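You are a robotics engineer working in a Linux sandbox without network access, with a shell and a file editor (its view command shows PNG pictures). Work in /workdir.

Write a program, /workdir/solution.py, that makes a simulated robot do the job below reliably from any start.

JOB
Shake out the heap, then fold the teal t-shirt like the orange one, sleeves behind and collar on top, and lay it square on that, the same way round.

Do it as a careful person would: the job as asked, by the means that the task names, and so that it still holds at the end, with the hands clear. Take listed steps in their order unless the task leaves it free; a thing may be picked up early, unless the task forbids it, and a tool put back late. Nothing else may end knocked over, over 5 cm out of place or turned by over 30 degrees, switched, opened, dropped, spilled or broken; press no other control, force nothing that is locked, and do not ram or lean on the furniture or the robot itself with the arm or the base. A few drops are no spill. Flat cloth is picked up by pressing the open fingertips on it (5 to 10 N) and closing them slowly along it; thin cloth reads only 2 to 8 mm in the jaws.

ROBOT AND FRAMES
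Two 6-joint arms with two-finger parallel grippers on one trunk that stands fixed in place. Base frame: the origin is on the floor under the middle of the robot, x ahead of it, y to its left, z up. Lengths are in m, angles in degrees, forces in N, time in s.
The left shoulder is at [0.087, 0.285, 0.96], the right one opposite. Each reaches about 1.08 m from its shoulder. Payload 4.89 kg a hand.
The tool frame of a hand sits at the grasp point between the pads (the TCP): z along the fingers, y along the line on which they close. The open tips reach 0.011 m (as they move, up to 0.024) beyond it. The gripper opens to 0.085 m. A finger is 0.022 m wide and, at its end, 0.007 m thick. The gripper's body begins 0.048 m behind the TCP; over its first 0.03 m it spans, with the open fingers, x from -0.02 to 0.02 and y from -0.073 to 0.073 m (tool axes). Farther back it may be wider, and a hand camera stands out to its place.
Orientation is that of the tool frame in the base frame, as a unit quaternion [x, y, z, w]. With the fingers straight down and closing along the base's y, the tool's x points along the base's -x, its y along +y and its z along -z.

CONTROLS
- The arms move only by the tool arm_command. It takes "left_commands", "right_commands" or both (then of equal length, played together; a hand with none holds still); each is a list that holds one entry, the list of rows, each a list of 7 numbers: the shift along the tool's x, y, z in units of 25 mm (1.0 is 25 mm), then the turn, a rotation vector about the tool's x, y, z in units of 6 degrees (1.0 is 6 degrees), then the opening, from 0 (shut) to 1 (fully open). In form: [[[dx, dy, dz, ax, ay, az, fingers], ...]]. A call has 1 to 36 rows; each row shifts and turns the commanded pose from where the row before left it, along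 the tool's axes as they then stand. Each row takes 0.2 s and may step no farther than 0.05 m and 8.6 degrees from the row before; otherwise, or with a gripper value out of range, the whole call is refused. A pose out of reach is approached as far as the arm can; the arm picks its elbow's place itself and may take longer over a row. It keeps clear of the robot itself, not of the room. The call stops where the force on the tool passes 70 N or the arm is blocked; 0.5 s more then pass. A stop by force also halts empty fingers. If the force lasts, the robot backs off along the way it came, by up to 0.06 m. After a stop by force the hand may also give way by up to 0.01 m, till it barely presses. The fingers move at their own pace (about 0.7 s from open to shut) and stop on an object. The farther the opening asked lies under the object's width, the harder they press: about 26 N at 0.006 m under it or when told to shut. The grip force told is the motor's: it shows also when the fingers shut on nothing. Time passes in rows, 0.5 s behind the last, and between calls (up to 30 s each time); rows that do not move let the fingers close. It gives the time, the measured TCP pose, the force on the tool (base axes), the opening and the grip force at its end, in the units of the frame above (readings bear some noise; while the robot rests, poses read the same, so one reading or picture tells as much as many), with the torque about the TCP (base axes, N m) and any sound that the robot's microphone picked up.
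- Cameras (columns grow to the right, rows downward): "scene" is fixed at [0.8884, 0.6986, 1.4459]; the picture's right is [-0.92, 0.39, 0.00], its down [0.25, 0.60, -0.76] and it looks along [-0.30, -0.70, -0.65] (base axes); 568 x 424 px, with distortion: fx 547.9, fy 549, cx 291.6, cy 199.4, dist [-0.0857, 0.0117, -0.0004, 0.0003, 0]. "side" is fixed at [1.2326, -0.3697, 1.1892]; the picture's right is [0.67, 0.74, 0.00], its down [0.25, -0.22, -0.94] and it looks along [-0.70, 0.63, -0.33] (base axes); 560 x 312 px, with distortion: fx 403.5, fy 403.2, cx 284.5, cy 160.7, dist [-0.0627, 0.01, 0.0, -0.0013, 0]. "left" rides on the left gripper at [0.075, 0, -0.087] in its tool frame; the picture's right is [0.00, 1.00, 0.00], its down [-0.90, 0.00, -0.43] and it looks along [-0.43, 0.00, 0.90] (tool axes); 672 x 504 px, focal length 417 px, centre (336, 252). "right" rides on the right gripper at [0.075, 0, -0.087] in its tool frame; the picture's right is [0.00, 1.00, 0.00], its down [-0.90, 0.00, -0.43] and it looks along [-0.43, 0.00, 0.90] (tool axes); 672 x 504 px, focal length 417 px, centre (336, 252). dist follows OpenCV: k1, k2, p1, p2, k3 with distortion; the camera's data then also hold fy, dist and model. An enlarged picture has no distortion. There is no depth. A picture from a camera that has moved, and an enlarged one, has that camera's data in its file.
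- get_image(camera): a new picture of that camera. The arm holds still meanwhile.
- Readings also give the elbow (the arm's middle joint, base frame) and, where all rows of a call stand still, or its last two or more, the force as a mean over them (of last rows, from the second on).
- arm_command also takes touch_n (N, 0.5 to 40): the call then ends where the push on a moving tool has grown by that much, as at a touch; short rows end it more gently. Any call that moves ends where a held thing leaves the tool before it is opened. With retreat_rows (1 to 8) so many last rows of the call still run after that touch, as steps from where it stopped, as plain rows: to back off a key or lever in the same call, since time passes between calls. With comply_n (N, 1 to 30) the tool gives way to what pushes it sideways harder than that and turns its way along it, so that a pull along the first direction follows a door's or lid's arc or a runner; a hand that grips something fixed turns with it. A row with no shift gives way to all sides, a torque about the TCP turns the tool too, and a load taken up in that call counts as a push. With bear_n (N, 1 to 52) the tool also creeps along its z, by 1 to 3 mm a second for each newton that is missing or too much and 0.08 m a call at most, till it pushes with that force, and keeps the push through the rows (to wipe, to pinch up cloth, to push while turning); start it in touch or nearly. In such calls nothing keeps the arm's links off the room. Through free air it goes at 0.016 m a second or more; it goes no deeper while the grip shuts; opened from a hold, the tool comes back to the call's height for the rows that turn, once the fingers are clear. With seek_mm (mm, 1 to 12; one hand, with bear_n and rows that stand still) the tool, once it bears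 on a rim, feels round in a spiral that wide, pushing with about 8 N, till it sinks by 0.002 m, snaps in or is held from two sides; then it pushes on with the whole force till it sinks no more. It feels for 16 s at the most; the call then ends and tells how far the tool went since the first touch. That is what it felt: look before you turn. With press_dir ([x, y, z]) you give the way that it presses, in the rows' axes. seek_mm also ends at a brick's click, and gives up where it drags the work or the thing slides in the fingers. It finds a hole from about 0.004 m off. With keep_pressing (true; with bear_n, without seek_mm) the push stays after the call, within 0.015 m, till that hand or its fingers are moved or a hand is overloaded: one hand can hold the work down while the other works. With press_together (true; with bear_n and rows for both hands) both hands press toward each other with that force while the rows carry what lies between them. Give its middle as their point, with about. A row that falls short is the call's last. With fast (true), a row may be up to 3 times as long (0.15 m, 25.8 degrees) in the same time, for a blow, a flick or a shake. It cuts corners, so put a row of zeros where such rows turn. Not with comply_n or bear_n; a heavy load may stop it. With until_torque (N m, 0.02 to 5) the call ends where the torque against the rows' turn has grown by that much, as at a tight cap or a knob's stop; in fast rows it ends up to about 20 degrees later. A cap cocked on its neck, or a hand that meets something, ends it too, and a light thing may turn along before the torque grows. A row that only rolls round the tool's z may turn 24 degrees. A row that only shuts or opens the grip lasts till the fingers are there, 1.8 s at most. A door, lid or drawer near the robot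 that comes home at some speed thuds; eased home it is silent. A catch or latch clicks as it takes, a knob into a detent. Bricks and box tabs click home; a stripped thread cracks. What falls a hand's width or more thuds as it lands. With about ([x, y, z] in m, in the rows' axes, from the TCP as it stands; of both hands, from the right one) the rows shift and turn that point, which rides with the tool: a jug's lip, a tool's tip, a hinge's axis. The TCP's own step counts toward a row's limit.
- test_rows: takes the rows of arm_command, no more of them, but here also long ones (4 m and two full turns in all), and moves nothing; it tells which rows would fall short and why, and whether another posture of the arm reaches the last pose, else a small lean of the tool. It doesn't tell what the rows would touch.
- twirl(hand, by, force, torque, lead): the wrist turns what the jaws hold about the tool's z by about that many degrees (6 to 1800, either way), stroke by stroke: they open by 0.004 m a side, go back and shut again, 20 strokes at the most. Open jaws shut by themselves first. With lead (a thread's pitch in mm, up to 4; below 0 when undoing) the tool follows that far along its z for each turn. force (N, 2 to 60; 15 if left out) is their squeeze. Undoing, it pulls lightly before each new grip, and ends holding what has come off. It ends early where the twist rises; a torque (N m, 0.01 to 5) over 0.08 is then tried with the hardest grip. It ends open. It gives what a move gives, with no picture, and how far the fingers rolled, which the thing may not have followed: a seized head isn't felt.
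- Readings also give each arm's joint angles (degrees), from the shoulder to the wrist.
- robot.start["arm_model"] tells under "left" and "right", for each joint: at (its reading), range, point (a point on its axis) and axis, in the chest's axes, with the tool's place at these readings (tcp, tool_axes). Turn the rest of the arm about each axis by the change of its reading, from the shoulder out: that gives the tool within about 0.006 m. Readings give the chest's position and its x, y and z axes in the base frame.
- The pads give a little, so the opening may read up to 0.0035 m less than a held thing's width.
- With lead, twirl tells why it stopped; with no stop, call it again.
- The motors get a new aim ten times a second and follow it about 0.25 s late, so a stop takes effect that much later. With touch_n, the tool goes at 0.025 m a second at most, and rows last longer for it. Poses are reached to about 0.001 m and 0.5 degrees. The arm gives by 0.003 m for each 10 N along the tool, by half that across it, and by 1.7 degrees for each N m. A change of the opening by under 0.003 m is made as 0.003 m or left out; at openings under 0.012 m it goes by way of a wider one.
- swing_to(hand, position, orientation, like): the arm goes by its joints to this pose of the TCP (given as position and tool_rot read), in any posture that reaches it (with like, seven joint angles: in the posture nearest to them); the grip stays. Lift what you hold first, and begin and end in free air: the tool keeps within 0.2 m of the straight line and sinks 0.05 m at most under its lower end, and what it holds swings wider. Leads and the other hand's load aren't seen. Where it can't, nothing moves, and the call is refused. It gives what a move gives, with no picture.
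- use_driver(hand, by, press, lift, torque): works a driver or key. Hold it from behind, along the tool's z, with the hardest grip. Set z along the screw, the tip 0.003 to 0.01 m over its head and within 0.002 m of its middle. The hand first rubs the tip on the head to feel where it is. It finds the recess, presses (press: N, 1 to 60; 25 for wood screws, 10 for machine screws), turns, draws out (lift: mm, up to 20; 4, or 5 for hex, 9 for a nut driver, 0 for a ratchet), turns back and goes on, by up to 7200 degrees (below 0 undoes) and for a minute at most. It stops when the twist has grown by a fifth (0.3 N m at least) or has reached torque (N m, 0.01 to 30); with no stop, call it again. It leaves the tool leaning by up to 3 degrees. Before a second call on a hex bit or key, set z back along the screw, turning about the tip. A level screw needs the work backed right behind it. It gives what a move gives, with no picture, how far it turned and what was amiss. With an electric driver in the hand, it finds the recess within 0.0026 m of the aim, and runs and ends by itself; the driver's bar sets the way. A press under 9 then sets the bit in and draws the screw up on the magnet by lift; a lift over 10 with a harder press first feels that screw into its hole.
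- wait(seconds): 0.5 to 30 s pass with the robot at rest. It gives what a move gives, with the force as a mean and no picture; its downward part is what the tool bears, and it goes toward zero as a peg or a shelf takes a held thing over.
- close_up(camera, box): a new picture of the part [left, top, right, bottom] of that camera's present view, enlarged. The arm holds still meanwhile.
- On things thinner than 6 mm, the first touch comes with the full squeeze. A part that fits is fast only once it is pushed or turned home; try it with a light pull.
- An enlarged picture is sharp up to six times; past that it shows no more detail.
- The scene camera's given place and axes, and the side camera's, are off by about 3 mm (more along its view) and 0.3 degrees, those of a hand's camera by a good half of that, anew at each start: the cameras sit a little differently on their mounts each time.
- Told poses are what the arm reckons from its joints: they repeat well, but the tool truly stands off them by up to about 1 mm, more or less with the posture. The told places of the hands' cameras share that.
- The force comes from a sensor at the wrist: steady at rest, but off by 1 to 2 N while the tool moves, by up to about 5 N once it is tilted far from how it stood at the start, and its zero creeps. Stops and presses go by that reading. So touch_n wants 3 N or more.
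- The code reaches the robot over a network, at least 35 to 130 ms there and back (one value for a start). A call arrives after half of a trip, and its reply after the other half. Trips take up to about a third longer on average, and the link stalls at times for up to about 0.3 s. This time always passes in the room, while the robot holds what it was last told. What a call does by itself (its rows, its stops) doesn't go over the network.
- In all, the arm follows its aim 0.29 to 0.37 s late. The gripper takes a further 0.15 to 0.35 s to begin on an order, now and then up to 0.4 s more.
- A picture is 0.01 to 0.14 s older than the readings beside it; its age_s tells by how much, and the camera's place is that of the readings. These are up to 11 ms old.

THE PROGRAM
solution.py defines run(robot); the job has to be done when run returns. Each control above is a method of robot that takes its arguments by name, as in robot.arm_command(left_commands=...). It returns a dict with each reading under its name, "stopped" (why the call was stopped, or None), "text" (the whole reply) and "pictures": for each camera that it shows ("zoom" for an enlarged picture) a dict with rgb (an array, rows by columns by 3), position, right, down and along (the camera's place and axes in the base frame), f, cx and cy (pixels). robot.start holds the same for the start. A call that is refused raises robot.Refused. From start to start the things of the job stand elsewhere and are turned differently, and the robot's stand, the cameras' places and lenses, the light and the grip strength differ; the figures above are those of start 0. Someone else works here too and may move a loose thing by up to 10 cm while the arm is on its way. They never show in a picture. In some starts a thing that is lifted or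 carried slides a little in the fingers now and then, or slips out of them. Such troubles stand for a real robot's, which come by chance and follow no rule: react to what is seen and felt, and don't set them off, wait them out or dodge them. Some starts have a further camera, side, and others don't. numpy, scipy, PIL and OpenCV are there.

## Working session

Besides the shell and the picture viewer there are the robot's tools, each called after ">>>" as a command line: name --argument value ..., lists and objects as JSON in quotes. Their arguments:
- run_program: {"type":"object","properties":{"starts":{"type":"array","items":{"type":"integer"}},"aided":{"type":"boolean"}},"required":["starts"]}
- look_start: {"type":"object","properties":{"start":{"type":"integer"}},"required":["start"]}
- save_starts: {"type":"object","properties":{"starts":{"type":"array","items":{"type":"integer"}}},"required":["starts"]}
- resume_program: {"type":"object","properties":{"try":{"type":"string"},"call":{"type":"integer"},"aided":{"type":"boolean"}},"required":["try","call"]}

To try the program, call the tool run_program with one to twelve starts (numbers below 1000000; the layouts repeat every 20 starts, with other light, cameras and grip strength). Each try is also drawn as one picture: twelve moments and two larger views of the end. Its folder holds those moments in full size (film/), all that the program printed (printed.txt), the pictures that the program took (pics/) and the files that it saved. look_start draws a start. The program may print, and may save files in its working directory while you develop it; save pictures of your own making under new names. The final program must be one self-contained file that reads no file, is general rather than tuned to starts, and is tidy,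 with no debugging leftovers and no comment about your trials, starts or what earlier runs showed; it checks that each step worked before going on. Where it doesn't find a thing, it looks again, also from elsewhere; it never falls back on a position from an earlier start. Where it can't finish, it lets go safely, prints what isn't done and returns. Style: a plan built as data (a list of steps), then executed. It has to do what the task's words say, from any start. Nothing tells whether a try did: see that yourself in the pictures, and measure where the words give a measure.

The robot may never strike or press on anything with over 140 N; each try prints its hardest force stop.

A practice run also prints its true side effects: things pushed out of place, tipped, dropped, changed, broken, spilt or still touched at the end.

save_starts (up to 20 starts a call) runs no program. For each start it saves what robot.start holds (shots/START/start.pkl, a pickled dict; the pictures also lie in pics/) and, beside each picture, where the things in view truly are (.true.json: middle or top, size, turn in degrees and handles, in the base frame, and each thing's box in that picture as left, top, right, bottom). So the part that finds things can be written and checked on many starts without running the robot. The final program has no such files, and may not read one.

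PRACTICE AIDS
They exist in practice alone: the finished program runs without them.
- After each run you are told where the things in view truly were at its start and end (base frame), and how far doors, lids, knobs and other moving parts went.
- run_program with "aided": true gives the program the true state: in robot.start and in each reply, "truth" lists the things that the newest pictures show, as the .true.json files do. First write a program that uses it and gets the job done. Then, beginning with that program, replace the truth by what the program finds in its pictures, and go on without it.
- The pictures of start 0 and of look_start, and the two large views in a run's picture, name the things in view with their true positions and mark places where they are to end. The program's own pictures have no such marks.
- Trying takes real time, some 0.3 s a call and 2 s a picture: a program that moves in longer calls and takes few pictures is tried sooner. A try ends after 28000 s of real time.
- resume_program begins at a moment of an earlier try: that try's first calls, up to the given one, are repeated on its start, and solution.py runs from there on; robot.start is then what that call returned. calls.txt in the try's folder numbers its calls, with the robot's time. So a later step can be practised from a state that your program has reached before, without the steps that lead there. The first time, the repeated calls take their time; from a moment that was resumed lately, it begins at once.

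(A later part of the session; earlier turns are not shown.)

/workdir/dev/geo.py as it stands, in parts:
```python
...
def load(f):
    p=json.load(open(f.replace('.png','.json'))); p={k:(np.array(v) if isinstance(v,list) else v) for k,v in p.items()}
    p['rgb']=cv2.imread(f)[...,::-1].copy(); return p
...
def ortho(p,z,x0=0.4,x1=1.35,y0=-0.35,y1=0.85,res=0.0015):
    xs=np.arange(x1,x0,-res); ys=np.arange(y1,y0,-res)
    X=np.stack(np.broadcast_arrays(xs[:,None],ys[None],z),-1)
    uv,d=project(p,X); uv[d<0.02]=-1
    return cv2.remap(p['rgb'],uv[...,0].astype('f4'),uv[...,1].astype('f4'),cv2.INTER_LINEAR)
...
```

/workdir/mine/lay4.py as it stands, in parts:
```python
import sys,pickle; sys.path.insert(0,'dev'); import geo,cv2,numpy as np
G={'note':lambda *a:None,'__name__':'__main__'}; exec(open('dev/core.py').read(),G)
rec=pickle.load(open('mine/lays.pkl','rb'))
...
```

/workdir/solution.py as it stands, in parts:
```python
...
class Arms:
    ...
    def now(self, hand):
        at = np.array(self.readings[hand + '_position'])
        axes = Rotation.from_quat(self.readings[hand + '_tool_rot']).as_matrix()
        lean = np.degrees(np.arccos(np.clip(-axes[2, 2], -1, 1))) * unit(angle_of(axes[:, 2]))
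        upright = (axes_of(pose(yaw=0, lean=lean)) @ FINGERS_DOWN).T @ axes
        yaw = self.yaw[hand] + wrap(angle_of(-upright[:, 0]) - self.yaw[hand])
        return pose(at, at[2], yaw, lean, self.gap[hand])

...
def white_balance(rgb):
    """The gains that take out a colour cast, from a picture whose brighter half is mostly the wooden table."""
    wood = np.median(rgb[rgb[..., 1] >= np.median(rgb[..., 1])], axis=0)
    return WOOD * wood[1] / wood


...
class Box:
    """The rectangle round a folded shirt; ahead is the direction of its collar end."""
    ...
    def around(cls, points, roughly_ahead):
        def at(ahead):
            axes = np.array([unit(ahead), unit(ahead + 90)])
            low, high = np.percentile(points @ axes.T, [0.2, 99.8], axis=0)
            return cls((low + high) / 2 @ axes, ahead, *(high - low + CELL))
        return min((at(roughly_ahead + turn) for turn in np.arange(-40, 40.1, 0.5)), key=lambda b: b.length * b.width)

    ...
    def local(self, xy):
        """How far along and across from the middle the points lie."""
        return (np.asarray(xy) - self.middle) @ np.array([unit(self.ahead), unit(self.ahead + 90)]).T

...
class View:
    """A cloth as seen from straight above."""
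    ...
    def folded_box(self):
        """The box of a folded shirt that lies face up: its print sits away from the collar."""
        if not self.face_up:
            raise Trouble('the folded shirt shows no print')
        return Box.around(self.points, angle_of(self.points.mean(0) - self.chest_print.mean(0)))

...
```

```bash
cd /workdir && sed -n 420,1113p solution.py | head -c 29000
```

```text
    def far_sleeve(self):
        """The far sleeve of a shirt whose hem lies to the right; or None."""
        sleeves = [s for s in self.sleeves(FAR) if s.misfit < 12 and abs(wrap(s.lie.turn + 90)) <= 45]
        return min(sleeves, key=lambda s: s.misfit, default=None)

    def front_sleeve(self):
        """The sleeve whose cuff is the corner nearest to the robot; or None.

        A bunched shirt may hide its collar, and a well spread one its armpit, under a corner of the hem.
        """
        front = self.points[:, 0].min()
        sleeves = [s for s in self.sleeves(NEAR) + self.sleeves(FAR)
                   if s.outline.at(s.cuff)[0] < front + 0.02 and abs(wrap(s.lie.turn)) < 90
                   and (s.armpit_misfit < 4 or (self.area > WELL_SPREAD and s.misfit - 0.65 * s.armpit_misfit < 9))]
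        return min(sleeves, key=lambda s: s.misfit, default=None)

    def nearest_tip(self, least_x):
        """A spot just inside the tip that lies nearest to the robot beyond that x, and the way into the cloth there."""
        points = self.points[self.points[:, 0] > min(least_x, np.median(self.points[:, 0]))]
        front = points[points[:, 0] < points[:, 0].min() + 0.003]
        tip = front[np.argsort(front[:, 1])[len(front) // 2]]
        inward = angle_of(points[np.linalg.norm(points - tip, axis=1) < 0.07].mean(0) - tip)
        return tip + 0.033 * unit(inward), inward

    def outermost(self, near, outward, within):
        """The cloth's outermost point in a direction, close to where a corner is expected."""
        points = self.points[np.linalg.norm(self.points - near, axis=1) < within]
        if len(points) < 20:
            raise Trouble('a corner of the shirt is not where its outline puts it')
        out = points @ outward
        return points[out > out.max() - 0.003].mean(0)

    def innermost(self, least_x):
        """The point that lies deepest inside the part of the cloth beyond that x."""
        depth = ndimage.distance_transform_edt(self.cloth & (MAP_X[:, None] > least_x))
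        return points_of(depth == depth.max())[0]

    def extent(self, lie, axis, at):
        """The cloth's least and greatest u (axis 0) or v (axis 1) where the other one is near at."""
        uv = lie.in_pattern(self.points)
        band = uv[np.abs(uv[:, 1 - axis] - at) < 0.008, axis]
        if len(band) < 20:
            raise Trouble('a part of the shirt is not where it was laid')
        return np.array([band.min(), band.max()])

    def folded_box(self):
        """The box of a folded shirt that lies face up: its print sits away from the collar."""
        if not self.face_up:
            raise Trouble('the folded shirt shows no print')
        return Box.around(self.points, angle_of(self.points.mean(0) - self.chest_print.mean(0)))

    def flaw_on(self, pile):
        """What keeps this from being a shirt that lies neatly folded on that pile; None if nothing does."""
        box = Box.around(self.points, pile.ahead)
        edges = np.abs(np.percentile(pile.local(self.points), [0.2, 99.8], axis=0))
        u, v = box.lie().in_pattern(points_of(~self.coloured)).T
        chest_print = v[(np.abs(u) < 0.06) & (v > 0.08) & (v < box.length - 0.015)]
        filled = cv2.contourArea(cv2.convexHull(self.points.astype(np.float32))) / (box.length * box.width)
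        if len(chest_print) * CELL ** 2 < 0.0009:
            return 'its chest is not on top'
        if np.abs(np.array([box.length, box.width]) - FOLDED_SIZE).max() > 0.022:
            return 'it is not of the size of the pile'
        if np.abs(edges - FOLDED_SIZE / 2).max() > 0.021 or abs(box.ahead - pile.ahead) > 7:
            return 'it does not lie square on the pile'
        if filled < 0.9 or np.percentile(chest_print, 1) > PRINT_TOP + 0.02:
            return 'a part of it sticks out'
        return None


# ------------------------------------------------------------------ the job

TABLE_Z, TABLE_EDGE, PILE_TOP = 0.74, 0.58, 0.785
# Where the left hand's camera looks down from, and where idle hands wait.
OVERHEAD = pose((0.655, 0.16), 1.315, 0, (0, 0), OPEN)
OVER_PILE = pose((0.655, 0.56), 1.315, 0, (0, 0), OPEN)
ASIDE = {'left': OVER_PILE, 'right': pose((0.55, -0.20), 1.00, 0, (0, 0), OPEN)}
# Where a hand lets the shirt hang; the directions in which the other one looks at it and reaches for it.
HANG_AT, HANG_Z = {'left': (0.74, 0.20), 'right': (0.76, 0.05)}, 1.48
LOOK_FROM = {'left': -60.0, 'right': 75.0}
TAKE_FROM = {'left': -15.0, 'right': 30.0}
SIDE = {'left': 1, 'right': -1}
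PINCH_GAP, NARROW_GAP = 0.042, 0.034
SWINGS = [(0.05, 0.05), (-0.04, 0), (0.05, 0.05), (-0.04, 0), (0, 0)]
# Places on the shirt's pattern: the u of each hold and fold, and the v where the hem is let go.
PICK_UP_HOLD, SLEEVE_HOLD, SHOULDER_HOLD = 0.21, 0.195, 0.125
FIRST_FOLD, SECOND_FOLD = {'left': 0.112, 'right': 0.098}, {'left': 0.124, 'right': 0.104}
HEM_LANDS_AT = {'left': 0.070, 'right': 0.061}
# The folded shirt is taken at the table's edge, and the pile is brought to where both hands reach it.
FOLDED_Y, OVERHANG, MEETING_POINT = -0.02, 0.073, np.array([0.74, 0.235])
BAR_PITCH, ON_HEM = 72, np.array([0.012, 0.014])
GRIP_DEPTHS, THINNEST_PACKET = (0.009, 0.022), 0.0041
TRAY_HALF, TRAY_GYRATION, TRAY_TOLERANCE = np.array([0.15, 0.125]), 0.15, (0.03, 10)


def level_hand(at, z, direction, gap=KEEP, lean=78):
    return pose(at, z, direction, lean * unit(direction), gap)


def watching(target, direction, distance):
    """The pose whose camera faces the target from that level distance."""
    p = level_hand((0, 0), 0, direction, OPEN, 70)
    p[:3] = target - distance * np.append(unit(direction), 0) - axes_of(p) @ CAMERA_IN_TOOL
    return p


def first_watch(hand):
    return watching(np.append(HANG_AT[OTHER[hand]], HANG_Z - 0.36), LOOK_FROM[hand], 0.42)


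def advanced(p, by, gap=KEEP):
    """The pose moved along its own fingers."""
    at = p[:3] + by * axes_of(p)[:, 2]
    return pose(at, at[2], p[3], p[4:6], gap)


def raised(p, by):
    return p + pose((0, 0), by, 0, (0, 0), 0)


def resting(p, surface):
    """The pose at the height where its lowest fingertip touches the surface."""
    return pose(p[:2], surface + tip_depth(p), p[3], p[4:6], p[6])


def landing(at, yaw, lean):
    """The pose in which a hand lets go of a flap, just above the layers under it."""
    return resting(pose(at, 0, yaw, lean, 0.03), TABLE_Z + 0.018)


def shutting(p):
    """Waypoints that shut the fingers, inching on so that no row waits for them."""
    return [advanced(p, 0.001 * k, 0) for k in range(1, 6)]


@dataclass
class Line:
    """Both hands holding cloth along y: the left one at y, the right one a span from it."""
    y: float
    span: float

    def at(self, x, height, lean, left_ahead=(0, 0)):
        return {'left': pose((x + left_ahead[0], self.y), TABLE_Z + height + left_ahead[1], -90, (lean, 0)),
                'right': pose((x, self.y - self.span), TABLE_Z + height, 90, (lean, 0))}


@dataclass
class Bar:
    """Both hands side by side with an edge of the folded shirt between their fingers, each half from the middle."""
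    half: float

    def at(self, middle, z, pitch, ahead=0.0, gap=0.0, reaching=0.0):
        """The poses that put the lower fingertips there, tipped forward by pitch; reaching tips the right one in."""
        poses = {}
        for hand, inward in {'left': -12, 'right': 12 + reaching}.items():
            way = np.array([unit(pitch)[1], np.tan(np.radians(inward)), unit(pitch)[0]])
            lean = np.degrees(np.arctan2(np.linalg.norm(way[:2]), way[2])) * unit(ahead + angle_of(way))
            yaw = ahead - SIDE[hand] * 90 + inward * pitch / 90
            p = pose(middle + SIDE[hand] * self.half * unit(ahead + 90), z, yaw, lean, gap)
            p[:3] += axes_of(p) @ [0, SIDE[hand] * gap / 2, -tip_reach(gap)]
            poses[hand] = p
        return poses


class Job:
    def __init__(self, robot):
        self.arms = Arms(robot)
        self.view = None            # the last look from above
        self.pile = None            # where the orange shirt is now
        self.home = None            # where it stood before its tray was slid
        self.cover = None           # once the teal shirt hides it: its offset and turn from that
        self.collar_y = None        # how far toward the pile the spread shirt may reach

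    # ---- looking

    def look(self, z=TABLE_Z + 0.004, places=(OVERHEAD, OVER_PILE), colour=teal_pixels, least=HEAPED):
        """Looks down from one place after another till that much of the cloth is in view."""
        for place in places:
            goals = {'left': place} if self.arms.holds('right') else {'left': place, 'right': ASIDE['right']}
            if any(np.linalg.norm(self.arms.now(h)[:3] - p[:3]) > 0.01 for h, p in goals.items()):
                self.arms.move({h: [p] for h, p in goals.items()}, step=0.13)
            self.view = View(self.arms.picture('left', of_table=True), colour, z)
            if self.view.area > least:
                return self.view
        raise Trouble('the shirt that is looked for is not in view')

    def see_pile(self):
        """Finds the pile by the orange shirt or, once that is covered, by the teal one on it."""
        places = (OVERHEAD, OVER_PILE) if self.pile and self.pile.middle[1] < 0.4 else (OVER_PILE, OVERHEAD)
        if self.cover:
            offset, turn = self.cover
            top = Box.around(self.look(PILE_TOP + 0.014, places, least=FOLDED).points, self.pile.ahead)
            self.pile = Box(top.place(*offset), top.ahead + turn)
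        else:
            self.pile = self.look(PILE_TOP - 0.005, places, orange_pixels, least=FOLDED).folded_box()

    def find_pile(self):
        self.see_pile()
        self.collar_y = min(0.38, self.view.points[:, 1].min() - 0.025)

    def see_far_sleeve(self):
        sleeve = self.look().far_sleeve()
        if not sleeve:
            raise Trouble('the far sleeve does not lie free')
        return sleeve

    def ready_to_fold(self, sleeve):
        """Whether the shirt lies flat on its back, with its near sleeve stretched out or over the table's edge."""
        if not (self.view.face_up and sleeve.lies_flat()):
            return False
        near = self.view.extent(sleeve.lie, 0, 0.14)[0]
        return near < -0.2 or sleeve.lie.place((near, 0.14))[0] < TABLE_EDGE + 0.004

    def see_one_side_folded(self):
        sleeve = self.see_far_sleeve()
        if self.view.face_up or not sleeve.lies_flat():
            raise Trouble('the shirt does not lie flat on its chest')
        folds = [-self.view.extent(sleeve.lie, 0, v)[0] for v in (0.07, 0.25, 0.43)]
        if np.abs(np.array(folds) - FOLDED_SIZE[1] / 2).max() > 0.022:
            raise Trouble('the first side is not folded straight')
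        return sleeve

    def see_folded(self, thickness, ahead, length):
        """The box of the shirt, which has to fill a rectangle of that length and the pile's width."""
        view = self.look(TABLE_Z + thickness)
        box = Box.around(view.points, ahead)
        filled = view.area / (box.length * box.width)
        if abs(box.length - length) > 0.04 or abs(box.width - FOLDED_SIZE[1]) > 0.03 or filled < 0.8:
            raise Trouble('the folds do not lie square')
        return box

    # ---- taking hold, carrying and letting go

    def check_held(self, *hands):
        for hand in hands:
            if not self.arms.holds(hand):
                raise Trouble(f'the {hand} hand holds no cloth')

    def come_down(self, poses):
        """Goes quickly to above the poses and slowly down into them."""
        self.arms.move({h: [raised(p, by) for by in (0.08, 0.081, 0.02, 0)] for h, p in poses.items()},
                       step=(0.12, 0.12, 0.03, 0.02))

    def pinch(self, spots, surface=TABLE_Z + 0.004):
        """Presses open fingertips on the cloth and shuts them along it."""
        usual = pose(z=surface + 0.025, lean=(0, 0), gap=PINCH_GAP)
        poses = {h: leaned_to_reach(h, np.where(np.isnan(p), usual, p)) for h, p in spots.items()}
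        self.come_down({h: resting(p, surface + 0.002) for h, p in poses.items()})
        paths = {}
        for hand in spots:
            p = self.arms.now(hand)
            inching = 0.0004 * unit(p[3])
            paths[hand] = [p] * 4 + [pose(p[:2] + k * inching, gap=p[6] * max(0, 1 - k / 5)) for k in range(1, 9)]
        with suppress(Trouble):
            self.arms.move(paths, bear_n=7)
        if self.arms.readings['stopped'] or not all(self.arms.holds(h) for h in spots):
            self.let_go(*spots)
            raise Missed('the fingers took no hold of the cloth')

    def both(self, holds, step=0.048, **options):
        self.arms.move({h: [p[h] for p in holds] for h in holds[0]}, step, **options)

    def carry(self, holds, step=0.048):
        self.both(holds, step)
        self.check_held(*holds[0])

    def let_go(self, *hands, gap=0.03, brush=None):
        """Opens the fingers and draws them out of the cloth: backward, or by the level way given as brush."""
        paths = {}
        for hand in hands:
            p = self.arms.now(hand)
            out = -0.04 * axes_of(p)[:, 2] if brush is None else np.append(brush, 0.002)
            way = [p[:3] + part * out for part in (0.04, 0.08, 0.12, 0.16, 0.6, 1)]
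            paths[hand] = [pose(at, at[2], gap=gap) for at in way] + [pose(z=way[-1][2] + 0.048)]
        self.arms.move(paths)

    def lifting(self, hand):
        return self.arms.holds(hand) and self.arms.now(hand)[2] > TABLE_Z + 0.12

    def come_clear(self):
        """After a mishap the hands let go, except for one that would drop the shirt or alone still has it."""
        keeps_right = self.lifting('right') or (self.arms.holds('right') and not self.arms.holds('left'))
        keeper = 'right' if keeps_right else 'left' if self.lifting('left') else None
        hands = [h for h in HANDS if h != keeper and self.arms.gap[h] < OPEN]
        if hands:
            self.let_go(*hands, gap=OPEN if keeper else 0.06)

    def put_down(self):
        """Lowers the shirt, if it hangs from a hand, and lets go of it."""
        for hand in HANDS:
            if self.lifting(hand):
                self.arms.move({OTHER[hand]: [ASIDE[OTHER[hand]]]}, step=0.12)
                self.arms.move({hand: [pose(MEETING_POINT, PILE_TOP + 0.06, 0, (0, 0))]})
            if self.arms.holds(hand):
                self.let_go(hand, gap=OPEN)

    # ---- shaking out

    def pick_up(self):
        """Takes a heap by its top, else a sleeve with the left hand or a corner with the right; returns that hand."""
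        for hand in HANDS:
            if self.lifting(hand):
                return hand
        if self.arms.holds('right'):
            self.let_go('right', gap=0.05)
        view = self.look()
        sleeve = view.front_sleeve() or view.far_sleeve()
        if sleeve and sleeve.shoulder_spot(PICK_UP_HOLD)[0] > TABLE_EDGE + 0.015:
            hand, spot, inward = 'left', sleeve.shoulder_spot(PICK_UP_HOLD), sleeve.lie.turn
        else:
            spot, inward = view.nearest_tip(TABLE_EDGE + 0.01)
            hand = 'right' if np.linalg.norm(spot - ARM_BASE['right']) < 0.96 else 'left'
        if view.area > 0.045 and self.surface_at(spot) == TABLE_Z:
            self.arms.move({OTHER[hand]: [first_watch(OTHER[hand])]}, step=0.12)
            self.pinch({hand: pose(spot, yaw=wrap(inward - heading(hand, spot), 180) + heading(hand, spot))})
            return hand
        camera = self.arms.now('left')[:2] - [CAMERA_IN_TOOL[0], 0]
        spot = camera + (view.points.mean(0) - camera) * 0.93
        hand = 'left' if spot[1] > 0.35 or np.linalg.norm(spot - ARM_BASE['right']) > 1.05 else 'right'
        watch = {OTHER[hand]: [first_watch(OTHER[hand])]}
        if view.area < 0.04:
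            grip = leaned_to_reach(hand, pose(spot, TABLE_Z + 0.12, heading(hand, spot), (0, 0), OPEN))
            self.arms.move({hand: [advanced(grip, -0.11, OPEN)], **watch}, step=0.12)
            self.arms.move({hand: [grip] + shutting(grip)})
        if not self.arms.holds(hand):
            spot = view.innermost(TABLE_EDGE + 0.01)
            self.arms.move(watch, step=0.12)
            self.pinch({hand: pose(spot, yaw=heading(hand, spot))}, self.surface_at(spot) + 0.025)
        return hand

    def surface_at(self, xy):
        return PILE_TOP if np.all(np.abs(self.pile.local(xy)) < TRAY_HALF + 0.03) else TABLE_Z

    def hang_from(self, hand):
        up = pose(z=max(self.arms.now(hand)[2], TABLE_Z + 0.25))
        hanging = level_hand(HANG_AT[hand], HANG_Z, heading(hand, HANG_AT[hand]), lean=85)
        other = OTHER[hand]
        self.arms.move({hand: [up, hanging], other: [pose(gap=OPEN), first_watch(other)]}, step=(0.048, 0.08))
        self.check_held(hand)

    def take_lowest(self, hand):
        """Takes the lowest tip of the cloth that hangs from the other hand; returns the length between the hands."""
        holder = self.arms.now(OTHER[hand])[:3]
        for attempt in range(3):
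            if attempt:
                back = advanced(self.arms.now(hand), -0.12, OPEN)
                self.arms.move({hand: [back, first_watch(hand)]}, step=(0.04, 0.1))
            pictures = [self.arms.picture(hand)]
            rough = np.append(holder[:2], lowest_tip(pictures, holder)[2])
            for direction in np.linspace(LOOK_FROM[hand], TAKE_FROM[hand], 3)[1:]:
                self.arms.move({hand: [watching(rough, direction, 0.30)]}, step=0.1)
                pictures.append(self.arms.picture(hand))
            tip = lowest_tip(pictures, holder) + attempt * np.append(0.015 * unit(TAKE_FROM[hand]), 0.012)
            grip = leaned_to_reach(hand, level_hand(tip, tip[2], TAKE_FROM[hand], OPEN))
            self.arms.move({hand: [raised(advanced(grip, -0.09), -0.03), grip] + shutting(grip)})
            self.check_held(OTHER[hand])
            if self.arms.holds(hand):
                return np.linalg.norm(holder - tip)
        self.arms.move({hand: [advanced(self.arms.now(hand), -0.12, OPEN)]})
        self.put_down()
        raise Trouble('the lowest tip of the hanging shirt could not be taken')

    def hand_over(self, giver, length):
        """Brings the hands side by side, where the giver lets go."""
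        apart = min(0.3, 0.85 * length)
        paths = {h: [pose((0.75, 0.12 + SIDE[h] * apart / 2), 1.36)] for h in HANDS}
        back = -0.10 * unit(self.arms.now(giver)[3])
        paths[giver] += [pose(paths[giver][0][:2] + back * k, gap=OPEN) for k in (0.02, 0.04, 0.06, 0.08, 1)]
        self.arms.move(paths)

    def open_heap(self):
        """Works the hands to opposite corners and lays the shirt down stretched; the right hand keeps its hold."""
        holder = self.pick_up()
        for turn in range(3):
            self.hang_from(holder)
            length = self.take_lowest(OTHER[holder])
            if length > 0.452 or turn == 2:
                break
            self.hand_over(holder, length)
            holder = OTHER[holder]
        half = min(0.485 * length, 0.24)
        middle, ways = min(0.14, self.collar_y - half), {'left': 0, 'right': 20}
        self.carry([{h: level_hand((x, middle + SIDE[h] * half), TABLE_Z + height, ways[h], lean=lean) for h in HANDS}
                    for x, height, lean in [(0.60, 0.42, 50), (0.57, 0.33, 40), (0.885, 0.05, 25)]])
        self.let_go('left', gap=0.05)

    # ---- spreading

    def lift_line(self, shoulder_u, hem_u, longest):
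        """Lifts the shirt by the shoulder and the hem that the hands hold, and draws it taut."""
        apart = np.linalg.norm(self.arms.now('left')[:2] - self.arms.now('right')[:2])
        line = Line(self.collar_y - shoulder_u / 3, min(apart + 0.005, longest - 0.05))
        height = hem_u + CUFF[0] + 0.06
        lifted = line.at(0.82, height, 10, (0, shoulder_u - hem_u))
        self.carry([{h: pose(z=TABLE_Z + 0.10) for h in HANDS}, lifted], (0.048, 0.07))
        self.arms.move({'right': [pose((0.82, line.y - longest))]}, step=0.005, touch_n=3)
        self.check_held(*HANDS)
        line.span = line.y - self.arms.now('right')[1] - 0.008
        return line, height

    def draw_out(self, line, top, shoulder_u, hem_u, end):
        """Lays the hanging shirt down from its lower edge on, drawing it toward the robot."""
        path = [(1.02, top - 0.01, 90), (0.93, hem_u + HEM[0] + 0.04, 90), (end + 0.045, 0.06, 135), (end, 0.036, 170)]
        self.carry([line.at(x, height, 40, (shoulder_u - hem_u) * unit(slant)) for x, height, slant in path])
        self.let_go(*HANDS)

    def shake_and_lay(self, shoulder_u, hem_u):
        line, top = self.lift_line(shoulder_u, hem_u, 0.405 + 0.55 * (SLEEVE_HOLD - shoulder_u))
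        self.carry([line.at(0.86 + dx, top + dz, 10, (0, shoulder_u - hem_u)) for dx, dz in SWINGS], 0.14)
        self.draw_out(line, top, shoulder_u, hem_u, 0.585)

    def pinch_side(self, lie, shoulder, hem):
        self.pinch({'left': pose(shoulder, yaw=wrap(lie.turn)), 'right': pose(hem, yaw=min(wrap(lie.turn + 180), 100))})

    def shake_out(self):
        """Shakes the shirt by its free sleeve and the hem corner that the right hand still holds."""
        sleeve = self.look().front_sleeve()
        if not sleeve or self.view.area < WELL_SPREAD:
            raise Trouble('no sleeve lies free')
        if sleeve.lie.side != NEAR or not -70 < sleeve.lie.turn < -25:
            raise Trouble('the free sleeve does not lie on the side that the right hand holds')
        self.check_held('right')
        self.pinch({'left': pose(sleeve.shoulder_spot(SLEEVE_HOLD), yaw=wrap(sleeve.lie.turn))})
        self.shake_and_lay(SLEEVE_HOLD, HEM[0] - 0.015)

    def shoulder_spot(self, lie, u):
        return lie.place((u, self.view.extent(lie, 1, u)[0] + 0.025))

    def far_hem_corner(self, lie):
        return self.view.outermost(lie.place(HEM), lie.direction((0.5, 0.87)), 0.2)

    def shake_by_shoulders(self, lie):
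        """Lets the shirt hang by both shoulders, so that folds drop out of its hem; returns how it then lies."""
        near = min(SHOULDER_HOLD, lie.origin[0] - TABLE_EDGE - 0.025)
        if near < COLLAR[0]:
            raise Trouble('a shoulder hangs over the edge of the table')
        yaw = wrap(lie.turn + 90)
        self.pinch({'left': pose(self.shoulder_spot(lie, SHOULDER_HOLD), yaw=yaw, gap=NARROW_GAP),
                    'right': pose(self.shoulder_spot(lie, -near), yaw=yaw, lean=35 * unit(yaw), gap=NARROW_GAP)})

        def held(y, height, lean):
            z, drop = TABLE_Z + height, 0.3 * (SHOULDER_HOLD - near) * height
            return {'left': pose((0.85, y), z - drop, 0, (lean, -0.4 * lean)),
                    'right': pose((0.85 - SHOULDER_HOLD - near, y), z, 0, (35 + 1.15 * lean, 0.4 * lean))}
        self.carry([held(0.28, 0.12, 0), held(0.12, 0.52, 35)], (0.048, 0.07))
        self.carry([held(0.12 + dy, 0.52 + dz, 35) for dy, dz in SWINGS], 0.14)
        end = self.collar_y - 0.04
        self.carry([held(end - short, height, lean)
                    for short, height, lean in [(0.43, 0.49, 42), (0.36, 0.40, 38), (0.04, 0.07, 0), (0, 0.04, 0)]])
        self.let_go(*HANDS)
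        self.look()
        return Lie(np.array([0.85 - SHOULDER_HOLD, self.collar_y]), -90)

    def spread(self):
        """Turns the shirt over by its far side until it lies flat, chest up."""
        if any(self.arms.holds(h) for h in HANDS):
            raise Trouble('the shirt hangs from one hand')
        for turn in range(6):
            sleeve = self.see_far_sleeve()
            if self.ready_to_fold(sleeve):
                return
            flat, lie = sleeve.lies_flat(), sleeve.lie
            corner = sleeve.outline.at(sleeve.hem) if sleeve.hem_misfit < 3 else self.far_hem_corner(lie)
            shoulder, u = sleeve.shoulder_spot(SLEEVE_HOLD), SLEEVE_HOLD
            if not flat and (turn % 2 or lie.in_pattern(corner)[1] < 0.36):
                lie = self.shake_by_shoulders(lie)
                corner, shoulder, u = self.far_hem_corner(lie), self.shoulder_spot(lie, SHOULDER_HOLD), SHOULDER_HOLD
            self.pinch_side(lie, shoulder, corner - lie.direction((0.025, 0.02)))
            self.shake_and_lay(u, HEM[0] - 0.03)
        raise Trouble('the shirt does not come to lie flat')

    # ---- folding

    def fold_first_side(self):
        """Lifts the far fold line, so that the sleeve drops behind, and lays the shirt on its chest."""
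        sleeve, (shoulder_u, hem_u) = self.see_far_sleeve(), FIRST_FOLD.values()
        if not self.ready_to_fold(sleeve):
            raise Trouble('the shirt does not lie flat')
        hem = sleeve.outline.at(sleeve.hem, HEM[0] - hem_u) - sleeve.lie.direction((0, 0.015))
        self.pinch_side(sleeve.lie, sleeve.shoulder_spot(shoulder_u), hem)
        self.draw_out(*self.lift_line(shoulder_u, hem_u, 0.455), shoulder_u, hem_u, 0.62)

    def fold_over(self, ends, heights):
        """Carries what each hand holds over in an arc of that height, and lets go."""
        starts = {h: self.arms.now(h) for h in ends}
        holds = []
        for angle in np.linspace(0, 180, 9)[1:]:
            part = np.repeat([(1 - unit(angle)[0]) / 2, angle / 180, KEEP], [2, 4, 1])
            holds.append({h: raised(p + part * (ends[h] - p), heights[h] * unit(angle)[1]) for h, p in starts.items()})
        self.carry(holds, 0.04)
        self.let_go(*HANDS)

    def fold_second_side(self):
        """Takes the far cuff and hem corner over to the shirt's back."""
        sleeve = self.see_one_side_folded()
        lie, outline = sleeve.lie, sleeve.outline
        along = angle_of(outline.at(sleeve.cuff_low) - outline.at(sleeve.cuff))
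        cuff = outline.at(sleeve.cuff, 0.022) + 0.02 * unit(along - 90)
        corner = outline.at(sleeve.hem) - lie.direction((0.014, 0.013))
        self.pinch({'left': pose(cuff, yaw=wrap(along + 90) - 90, gap=NARROW_GAP),
                    'right': pose(corner, yaw=wrap(lie.turn + 180), gap=NARROW_GAP)})
        held = {'left': CUFF - 0.02 * unit(31) + 0.022 * unit(121),
                'right': (HEM[0] - 0.014, lie.in_pattern(corner)[1])}
        ends = {h: landing(lie.place((2 * SECOND_FOLD[h] - u, v)), self.arms.now(h)[3], (50, 0))
                for h, (u, v) in held.items()}
        self.fold_over(ends, {h: 0.92 * (u - SECOND_FOLD[h]) for h, (u, _) in held.items()})

    def fold_hem_up(self):
        """Takes both ends of the hem over to the shoulders."""
        lie = self.see_folded(0.007, 90, HEM[1]).lie()
        (low, high), shoulders = self.view.extent(lie, 0, 0.44), self.view.extent(lie, 0, 0.08)
        spots, ends, yaw = {}, {}, wrap(lie.turn + 90)
        for hand, u, lean, last_lean in [('left', high - 0.022, (0, 0), (0, -30)),
                                         ('right', low + 0.022, (35, 0), (35, 0))]:
            hem = self.view.extent(lie, 1, u)[1]
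            spots[hand] = pose(lie.place((u, hem - 0.02)), yaw=yaw, lean=lean, gap=NARROW_GAP)
            target = lie.place((u + shoulders.mean() - (low + high) / 2, HEM_LANDS_AT[hand]))
            ends[hand] = landing(target, yaw, last_lean)
        self.pinch(spots, TABLE_Z + 0.007)
        self.fold_over(ends, {h: 0.13 for h in HANDS})

    # ---- onto the pile

    def turn_to_edge(self):
        """Presses open fingertips on the folded shirt and turns it till its open end overhangs the table's edge."""
        box = self.see_folded(0.014, 90, FOLDED_SIZE[0])
        goal = np.array([TABLE_EDGE - OVERHANG + box.length / 2, FOLDED_Y])
        holds = []
        for part in np.linspace(0, 1, 11):
            ahead = np.interp(part, (0.05, 0.8), (box.ahead, 184))
            x = np.interp(part, (0, 0.25, 0.6, 1), (box.middle[0], 0.75, 0.735, goal[0]))
            middle = np.array([x, np.interp(part, (0, 0.8), (box.middle[1], goal[1]))]) - 0.022 * unit(ahead)
            across = ahead - 72
            holds.append({h: pose(middle + SIDE[h] * 0.07 * unit(across), KEEP, across - 180 * (h == 'left'),
                                  {'left': -10, 'right': 30}[h] * unit(across), 0.078) for h in HANDS})
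        self.come_down({h: resting(p, TABLE_Z + 0.012) for h, p in holds[0].items()})
        self.arms.move({h: [self.arms.now(h)] * 5 + [p[h] for p in holds[1:]] for h in HANDS}, step=0.018, bear_n=6)
        with suppress(Trouble):     # splayed fingers that spring back read as a lost hold
            self.arms.move({h: [pose(z=self.arms.now(h)[2] + 0.003, gap=OPEN), pose(z=TABLE_Z + 0.12)] for h in HANDS})
        self.arms.move({h: [pose(z=TABLE_Z + 0.15, gap=OPEN)] for h in HANDS})
        turned = self.see_folded(0.012, 180, FOLDED_SIZE[0])
        if not Box(turned.place((box.length - turned.length) / 2), turned.ahead).near(Box(goal, 180), 0.03, 12):
            raise Trouble('the folded shirt did not follow the fingers to the edge')

    def push_tray(self, goal):
        """Pushes the tray by one side with both fingertips, set where it ta
```

```bash
cd /workdir && awk '/def push_tray/{f=1} f' solution.py
```

```text
    def push_tray(self, goal):
        """Pushes the tray by one side with both fingertips, set where it takes just the turn wanted."""
        pile = self.pile
        shift, turn = goal.middle - pile.middle, goal.ahead - pile.ahead
        quarter = (round((angle_of(shift) - pile.ahead) / 90) + 2) % 4 - 2
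        way, half = pile.ahead + 90 * quarter, TRAY_HALF[quarter % 2]
        slant = np.radians(wrap(angle_of(shift) - way - turn / 2))
        curvature = np.radians(turn) / max(np.linalg.norm(shift), 0.01)
        lever = (TRAY_GYRATION ** 2 * curvature + half * np.sin(slant)) / np.cos(slant)

        def behind(part, clear=0.0):
            box = Box(pile.middle + part * shift, way + part * turn)
            at = box.place(-half - 0.011 - clear, -np.clip(lever, -0.08, 0.08))
            return resting(pose(at, 0, box.ahead, (0, 0), OPEN), TABLE_Z + 0.003)
        self.arms.move({'left': [raised(behind(0, 0.03), 0.16)], 'right': [ASIDE['right']]}, step=0.12)
        self.come_down({'left': behind(0, 0.03)})
        path = [behind(0, -0.004), *map(behind, (0.25, 0.5, 0.75, 0.95, 1)),
                behind(1, 0.02), raised(behind(1, 0.03), 0.14)]
        self.arms.move({'left': path}, step=(0.012, 0.025, 0.025, 0.025, 0.025, 0.008, 0.02, 0.048))
        self.pile = goal

    def check_pile_at(self, goal):
        self.see_pile()
        if not self.pile.near(goal, *TRAY_TOLERANCE):
            raise Trouble('the tray did not go where it was pushed')

    def fetch_pile(self):
        """The pile stands out of the right hand's reach, so its tray is slid beside the folded shirt."""
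        self.see_pile()
        self.home = self.home or self.pile
        goal = Box(MEETING_POINT, np.clip(self.pile.ahead, -6, 0))
        self.push_tray(goal)
        self.check_pile_at(goal)

    def take_overhang(self, bar, y):
        """Sets a finger of each hand on the hem, swings the other under the overhang and shuts; returns how far in."""
        def at(inward, up, pitch=BAR_PITCH, gap=OPEN):
            return bar.at((TABLE_EDGE + inward, y), TABLE_Z + up, pitch, gap=gap)
        way_in = [at(*(ON_HEM - OPEN * unit(pitch)), pitch) for pitch in np.linspace(30, BAR_PITCH, 4)]
        # Rising outward, the lower finger lifts the drooping collar without tucking it under.
        way_in += [at(-0.007, -0.06), at(-0.02, -0.03), at(-0.018, -0.005), at(-0.008, 0.012, gap=0.05)]
        self.come_down(way_in[0])
        self.both(way_in[1:5], 0.016)
        self.both(way_in[5:], 0.014)
        for depth in GRIP_DEPTHS:
            inside, shut = at(depth, 0.012, gap=0.05), at(depth, 0.034, gap=0)
            self.arms.move({h: [inside[h], *shutting(advanced(shut[h], -0.004))] for h in HANDS}, 0.012)
            if min(self.arms.opening(h) for h in HANDS) >= THINNEST_PACKET:
                return depth
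            self.both([inside, inside], 0.012)
        self.both([*way_in[::-1], {h: pose(z=TABLE_Z + 0.15) for h in HANDS}], [0.012] * len(way_in) + [0.048])
        raise Missed('the fingers did not get all layers of the folded shirt')

    def lay_on_pile(self):
        """Lifts the folded shirt by its overhanging end and turns it over onto the pile."""
        self.see_pile()
        pile, box = self.pile, self.see_folded(0.012, 180, FOLDED_SIZE[0])
        low, high = self.view.extent(box.lie(), 0, 0.07)
        bar = Bar((high - low) / 2 - 0.025)
        y = box.lie().place(((low + high) / 2, 0.04))[1]
        depth = self.take_overhang(bar, y)
        grip = np.array([TABLE_EDGE + depth, y])
        hang = box.place(-box.length / 2)[0] - grip[0]
        bar.half += 0.003
        self.carry([bar.at(grip + (part * hang, 0), TABLE_Z + up * hang, pitch)
                    for part, up, pitch in [(0.03, 0.3, 64), (0.2, 0.68, 44), (0.4, 1.0, 22), (0.4, 1.5, 0)]], 0.035)
        ahead = pile.ahead + 6 + np.clip(box.ahead - 180, -5, 2)
        # The fold touches down at the pile's near edge; the hands then move ahead as they sink.
        tips = [(0, hang + 0.035), (0, hang + 0.034), (0, hang + 0.033), (0.01, hang - 0.005), (0.071, hang - 0.045),
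                (0.132, hang - 0.10), (hang - 0.016, 0.042), (hang + 0.004, 0.022)]
        holds = [bar.at(pile.place(by - 0.109, 0.006 * (by / hang - 1)), PILE_TOP + up, 0, ahead,
                        reaching=3 * by / hang) for by, up in tips]
        self.carry(holds[:3], 0.03)
        self.carry(holds[3:], 0.022)
        self.let_go(*HANDS, gap=0.04, brush=(OVERHANG + depth - 0.014) * unit(pile.ahead))

    def check_result(self):
        view = self.look(PILE_TOP + 0.014)
        flaw = view.flaw_on(self.pile)
        if flaw:
            raise Trouble(flaw)
        top = Box.around(view.points, self.pile.ahead)
        self.cover = top.local(self.pile.middle), self.pile.ahead - top.ahead

    def return_pile(self):
        """Slides the tray back to its place, if it is out; a shirt that is still held rides along on it."""
        self.put_down()
        if self.home and not self.pile.near(self.home, *TRAY_TOLERANCE):
            self.push_tray(self.home)
            if self.cover:
                self.check_pile_at(self.home)

    def clear_hands(self):
        self.arms.move({h: [ASIDE[h]] for h in HANDS}, step=0.12)


# ------------------------------------------------------------------ the plan

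@dataclass
class Step:
    """Each step checks the work so far. Where that fails, the plan goes back, till the step's tries are used up."""
    what: str
    do: Callable
    back_to: str
    tries: int
    even_on_giving_up: bool = False


PLAN = [
    Step('find the pile', Job.find_pile, 'find the pile', 3),
    Step('make room', Job.return_pile, 'make room', 3),
    Step('open the heap', Job.open_heap, 'open the heap', 10),
    Step('shake the shirt out', Job.shake_out, 'open the heap', 16),
    Step('see where the pile is now', Job.find_pile, 'open the heap', 3),
    Step('spread it flat', Job.spread, 'open the heap', 10),
    Step('fold one side behind', Job.fold_first_side, 'spread it flat', 8),
    Step('fold the other side behind', Job.fold_second_side, 'open the heap', 6),
    Step('fold the hem up behind', Job.fold_hem_up, 'open the heap', 6),
    Step('turn its open end to the edge', Job.turn_to_edge, 'open the heap', 4),
    Step('slide the pile alongside', Job.fetch_pile, 'slide the pile alongside', 4),
    Step('lay the shirt on the pile', Job.lay_on_pile, 'make room', 9),
    Step('see that it lies neat and square', Job.check_result, 'make room', 3),
    Step('leave the pile in its place', Job.return_pile, 'leave the pile in its place', 4, even_on_giving_up=True),
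    Step('move the hands clear', Job.clear_hands, 'move the hands clear', 2, even_on_giving_up=True),
]
REGRASPS = 2


def run(robot):
    job, names = Job(robot), [step.what for step in PLAN]
    failures, undone = Counter(), []
    index = misses = 0
    while index < len(PLAN):
        step = PLAN[index]
        if failures[step.what] >= step.tries or (undone and not step.even_on_giving_up):
            undone.append(step.what)
            index += 1
            continue
        try:
            step.do(job)
            index, misses = index + 1, 0
        except (Trouble, robot.Refused) as trouble:
            print(f'Could not {step.what}: {trouble}')
            with suppress(Trouble, robot.Refused):
                job.come_clear()
            failures[step.what] += 1
            if isinstance(trouble, Missed) and misses < REGRASPS:
                misses += 1
            elif failures[step.what] < step.tries:
                index, misses = names.index(step.back_to), 0
    print('Not done: ' + '; '.join(undone) if undone else 'Done: the teal shirt lies folded on the orange one.')
```

```bash
cd /workdir && cat > mine/fin.py <<'EOF'
"""End of each try seen from above, with measures of teal against the orange shirt seen at the start."""
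import sys,glob; sys.path.insert(0,'dev'); import geo,cv2,numpy as np
G={'__name__':'s'}
import importlib.util
spec=importlib.util.spec_from_file_location('sol','solution.py'); S=importlib.util.module_from_spec(spec); sys.modules['sol']=S; spec.loader.exec_module(S)
run=sys.argv[1]; cells=[]
for s in sys.argv[2:]:
    fs=sorted(glob.glob(f'runs/{run}_start{s}/pics/*_left.png'))
    ps=[geo.load(f) for f in fs]
    high=[(f,p) for f,p in zip(fs,ps) if p['position'][2]>1.3 and p['along'][2]<-.85]
    gain=S.white_balance(high[0][1]['rgb'])
    def bal(p): return {**p,'rgb':p['rgb']*gain}
    o=S.View(bal(high[0][1]),S.orange_pixels,.78); ob=o.folded_box()
    f,p=high[-1]
    t=S.View(bal(p),S.teal_pixels,.799); tb=S.Box.around(t.points,ob.ahead)
    print(s,f.split('/')[-1],'orange %.3fx%.3f ahead %.1f | teal %.3fx%.3f ahead %.1f  offset from orange start'%(ob.length,ob.width,ob.ahead,tb.length,tb.width,tb.ahead),np.round(ob.local(tb.middle),3))
    c=tb.middle; res=.001; n=340
    im=geo.ortho(p,.795,c[0]-.17,c[0]+.17,c[1]-.17,c[1]+.17,res)[:n,:n,::-1].astype('f4')
    im=np.clip(im*125/np.median(im[n//3:2*n//3,n//3:2*n//3,1]),0,255).astype('u1'); im=cv2.resize(im,(n,n))
    cv2.putText(im,s,(2,14),0,.5,(0,0,255),1); cells.append(im)
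while len(cells)%4: cells.append(cells[0]*0)
cv2.imwrite('mine/final_tops.png',np.vstack([np.hstack(cells[i:i+4]) for i in range(0,len(cells),4)]))
EOF
python mine/fin.py 029 101 102 104 105 107 109 110 111 113 115 118 119; for s in 101 102 104 105 107 109 110 111 113 115 118 119; do echo "== $s"; grep -i -E "thud|slip|left the|stopp|lost" runs/029_start$s/calls.txt | head -5 | cut -c1-220; done; head -c 1500 runs/029_start101/calls.txt
```

```text
101 128_left.png orange 0.229x0.205 ahead -6.3 | teal 0.226x0.221 ahead -9.8  offset from orange start [ 0.007 -0.007]
102 169_left.png orange 0.227x0.203 ahead 11.6 | teal 0.221x0.203 ahead 17.6  offset from orange start [ 0.001 -0.016]
104 110_left.png orange 0.230x0.206 ahead -20.1 | teal 0.231x0.229 ahead -22.1  offset from orange start [ 0.007 -0.008]
105 135_left.png orange 0.230x0.205 ahead 8.4 | teal 0.225x0.213 ahead 4.9  offset from orange start [-0.01   0.003]
107 241_left.png orange 0.229x0.206 ahead -26.6 | teal 0.239x0.201 ahead -28.6  offset from orange start [ 0.006 -0.008]
109 156_left.png orange 0.230x0.206 ahead -10.3 | teal 0.239x0.231 ahead -12.3  offset from orange start [ 0.004 -0.01 ]
110 113_left.png orange 0.229x0.204 ahead -9.5 | teal 0.240x0.220 ahead -12.5  offset from orange start [-0.004 -0.007]
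111 192_left.png orange 0.228x0.205 ahead -13.4 | teal 0.233x0.203 ahead -16.4  offset from orange start [-0.    -0.004]
113 125_left.png orange 0.231x0.205 ahead 7.0 | teal 0.225x0.229 ahead 5.0  offset from orange start [-0.004 -0.004]
115 124_left.png orange 0.229x0.205 ahead -11.0 | teal 0.236x0.223 ahead -10.5  offset from orange start [ 0.004 -0.006]
118 127_left.png orange 0.229x0.205 ahead -18.5 | teal 0.226x0.214 ahead -19.0  offset from orange start [ 0.003 -0.001]
119 153_left.png orange 0.228x0.207 ahead 27.3 | teal 0.231x0.230 ahead 29.3  offset from orange start [-0.008 -0.01 ]
== 101
== 102
== 104
== 105
== 107
== 109
== 110
== 111
== 113
== 115
== 118
== 119
1 1.5 s arm_command
2 1.6 s get_image
3 3.6 s arm_command
4 3.8 s get_image
5 6.9 s arm_command
6 11.2 s arm_command
7 13.9 s arm_command
8 14.1 s get_image
9 15.6 s arm_command
10 15.7 s get_image
11 17.1 s arm_command
12 17.2 s get_image
13 19.9 s arm_command
14 22.9 s arm_command
15 25.1 s arm_command
16 25.3 s get_image
17 26.8 s arm_command
18 26.9 s get_image
19 28.3 s arm_command
20 28.5 s get_image
21 32.7 s arm_command
22 38.4 s arm_command
23 41.5 s arm_command
24 43.4 s arm_command
25 43.5 s get_image
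26 46.3 s arm_command
27 50.7 s arm_command
28 54.4 s arm_command
29 58.8 s arm_command
30 61.4 s arm_command
31 66.4 s arm_command
32 68.7 s arm_command
33 71.8 s arm_command
34 71.9 s get_image
35 74.6 s arm_command
36 74.7 s get_image
37 74.9 s get_image
38 78.7 s arm_command
39 87.7 s arm_command
40 90.8 s arm_command
41 94.0 s arm_command
42 98.7 s arm_command
43 100.9 s arm_command
44 104.1 s arm_command
45 104.2 s get_image
46 108.3 s arm_command
47 117.5 s arm_command
48 122.2 s arm_command
49 124.4 s arm_command
50 126.8 s arm_command
51 127.0 s get_image
52 129.9 s arm_command
53 139.7 s arm_command
54 143.7 s arm_command
55 145.9 s arm_command
56 147.8 s arm_command
57 147.9 s get_image
58 152.6 s arm_command
59 160.0 s arm_command
60 161.6 s arm_command
61 162.6 s arm_command
62 164.8 s arm_command
63 164.9 s get_image
64 167.5 s arm_command
65 167.7 s get_image
66 170.4 s arm_command
67 172.4 s arm_command
68 178.7 s arm_command
69 180.9 s arm_command
70 
```

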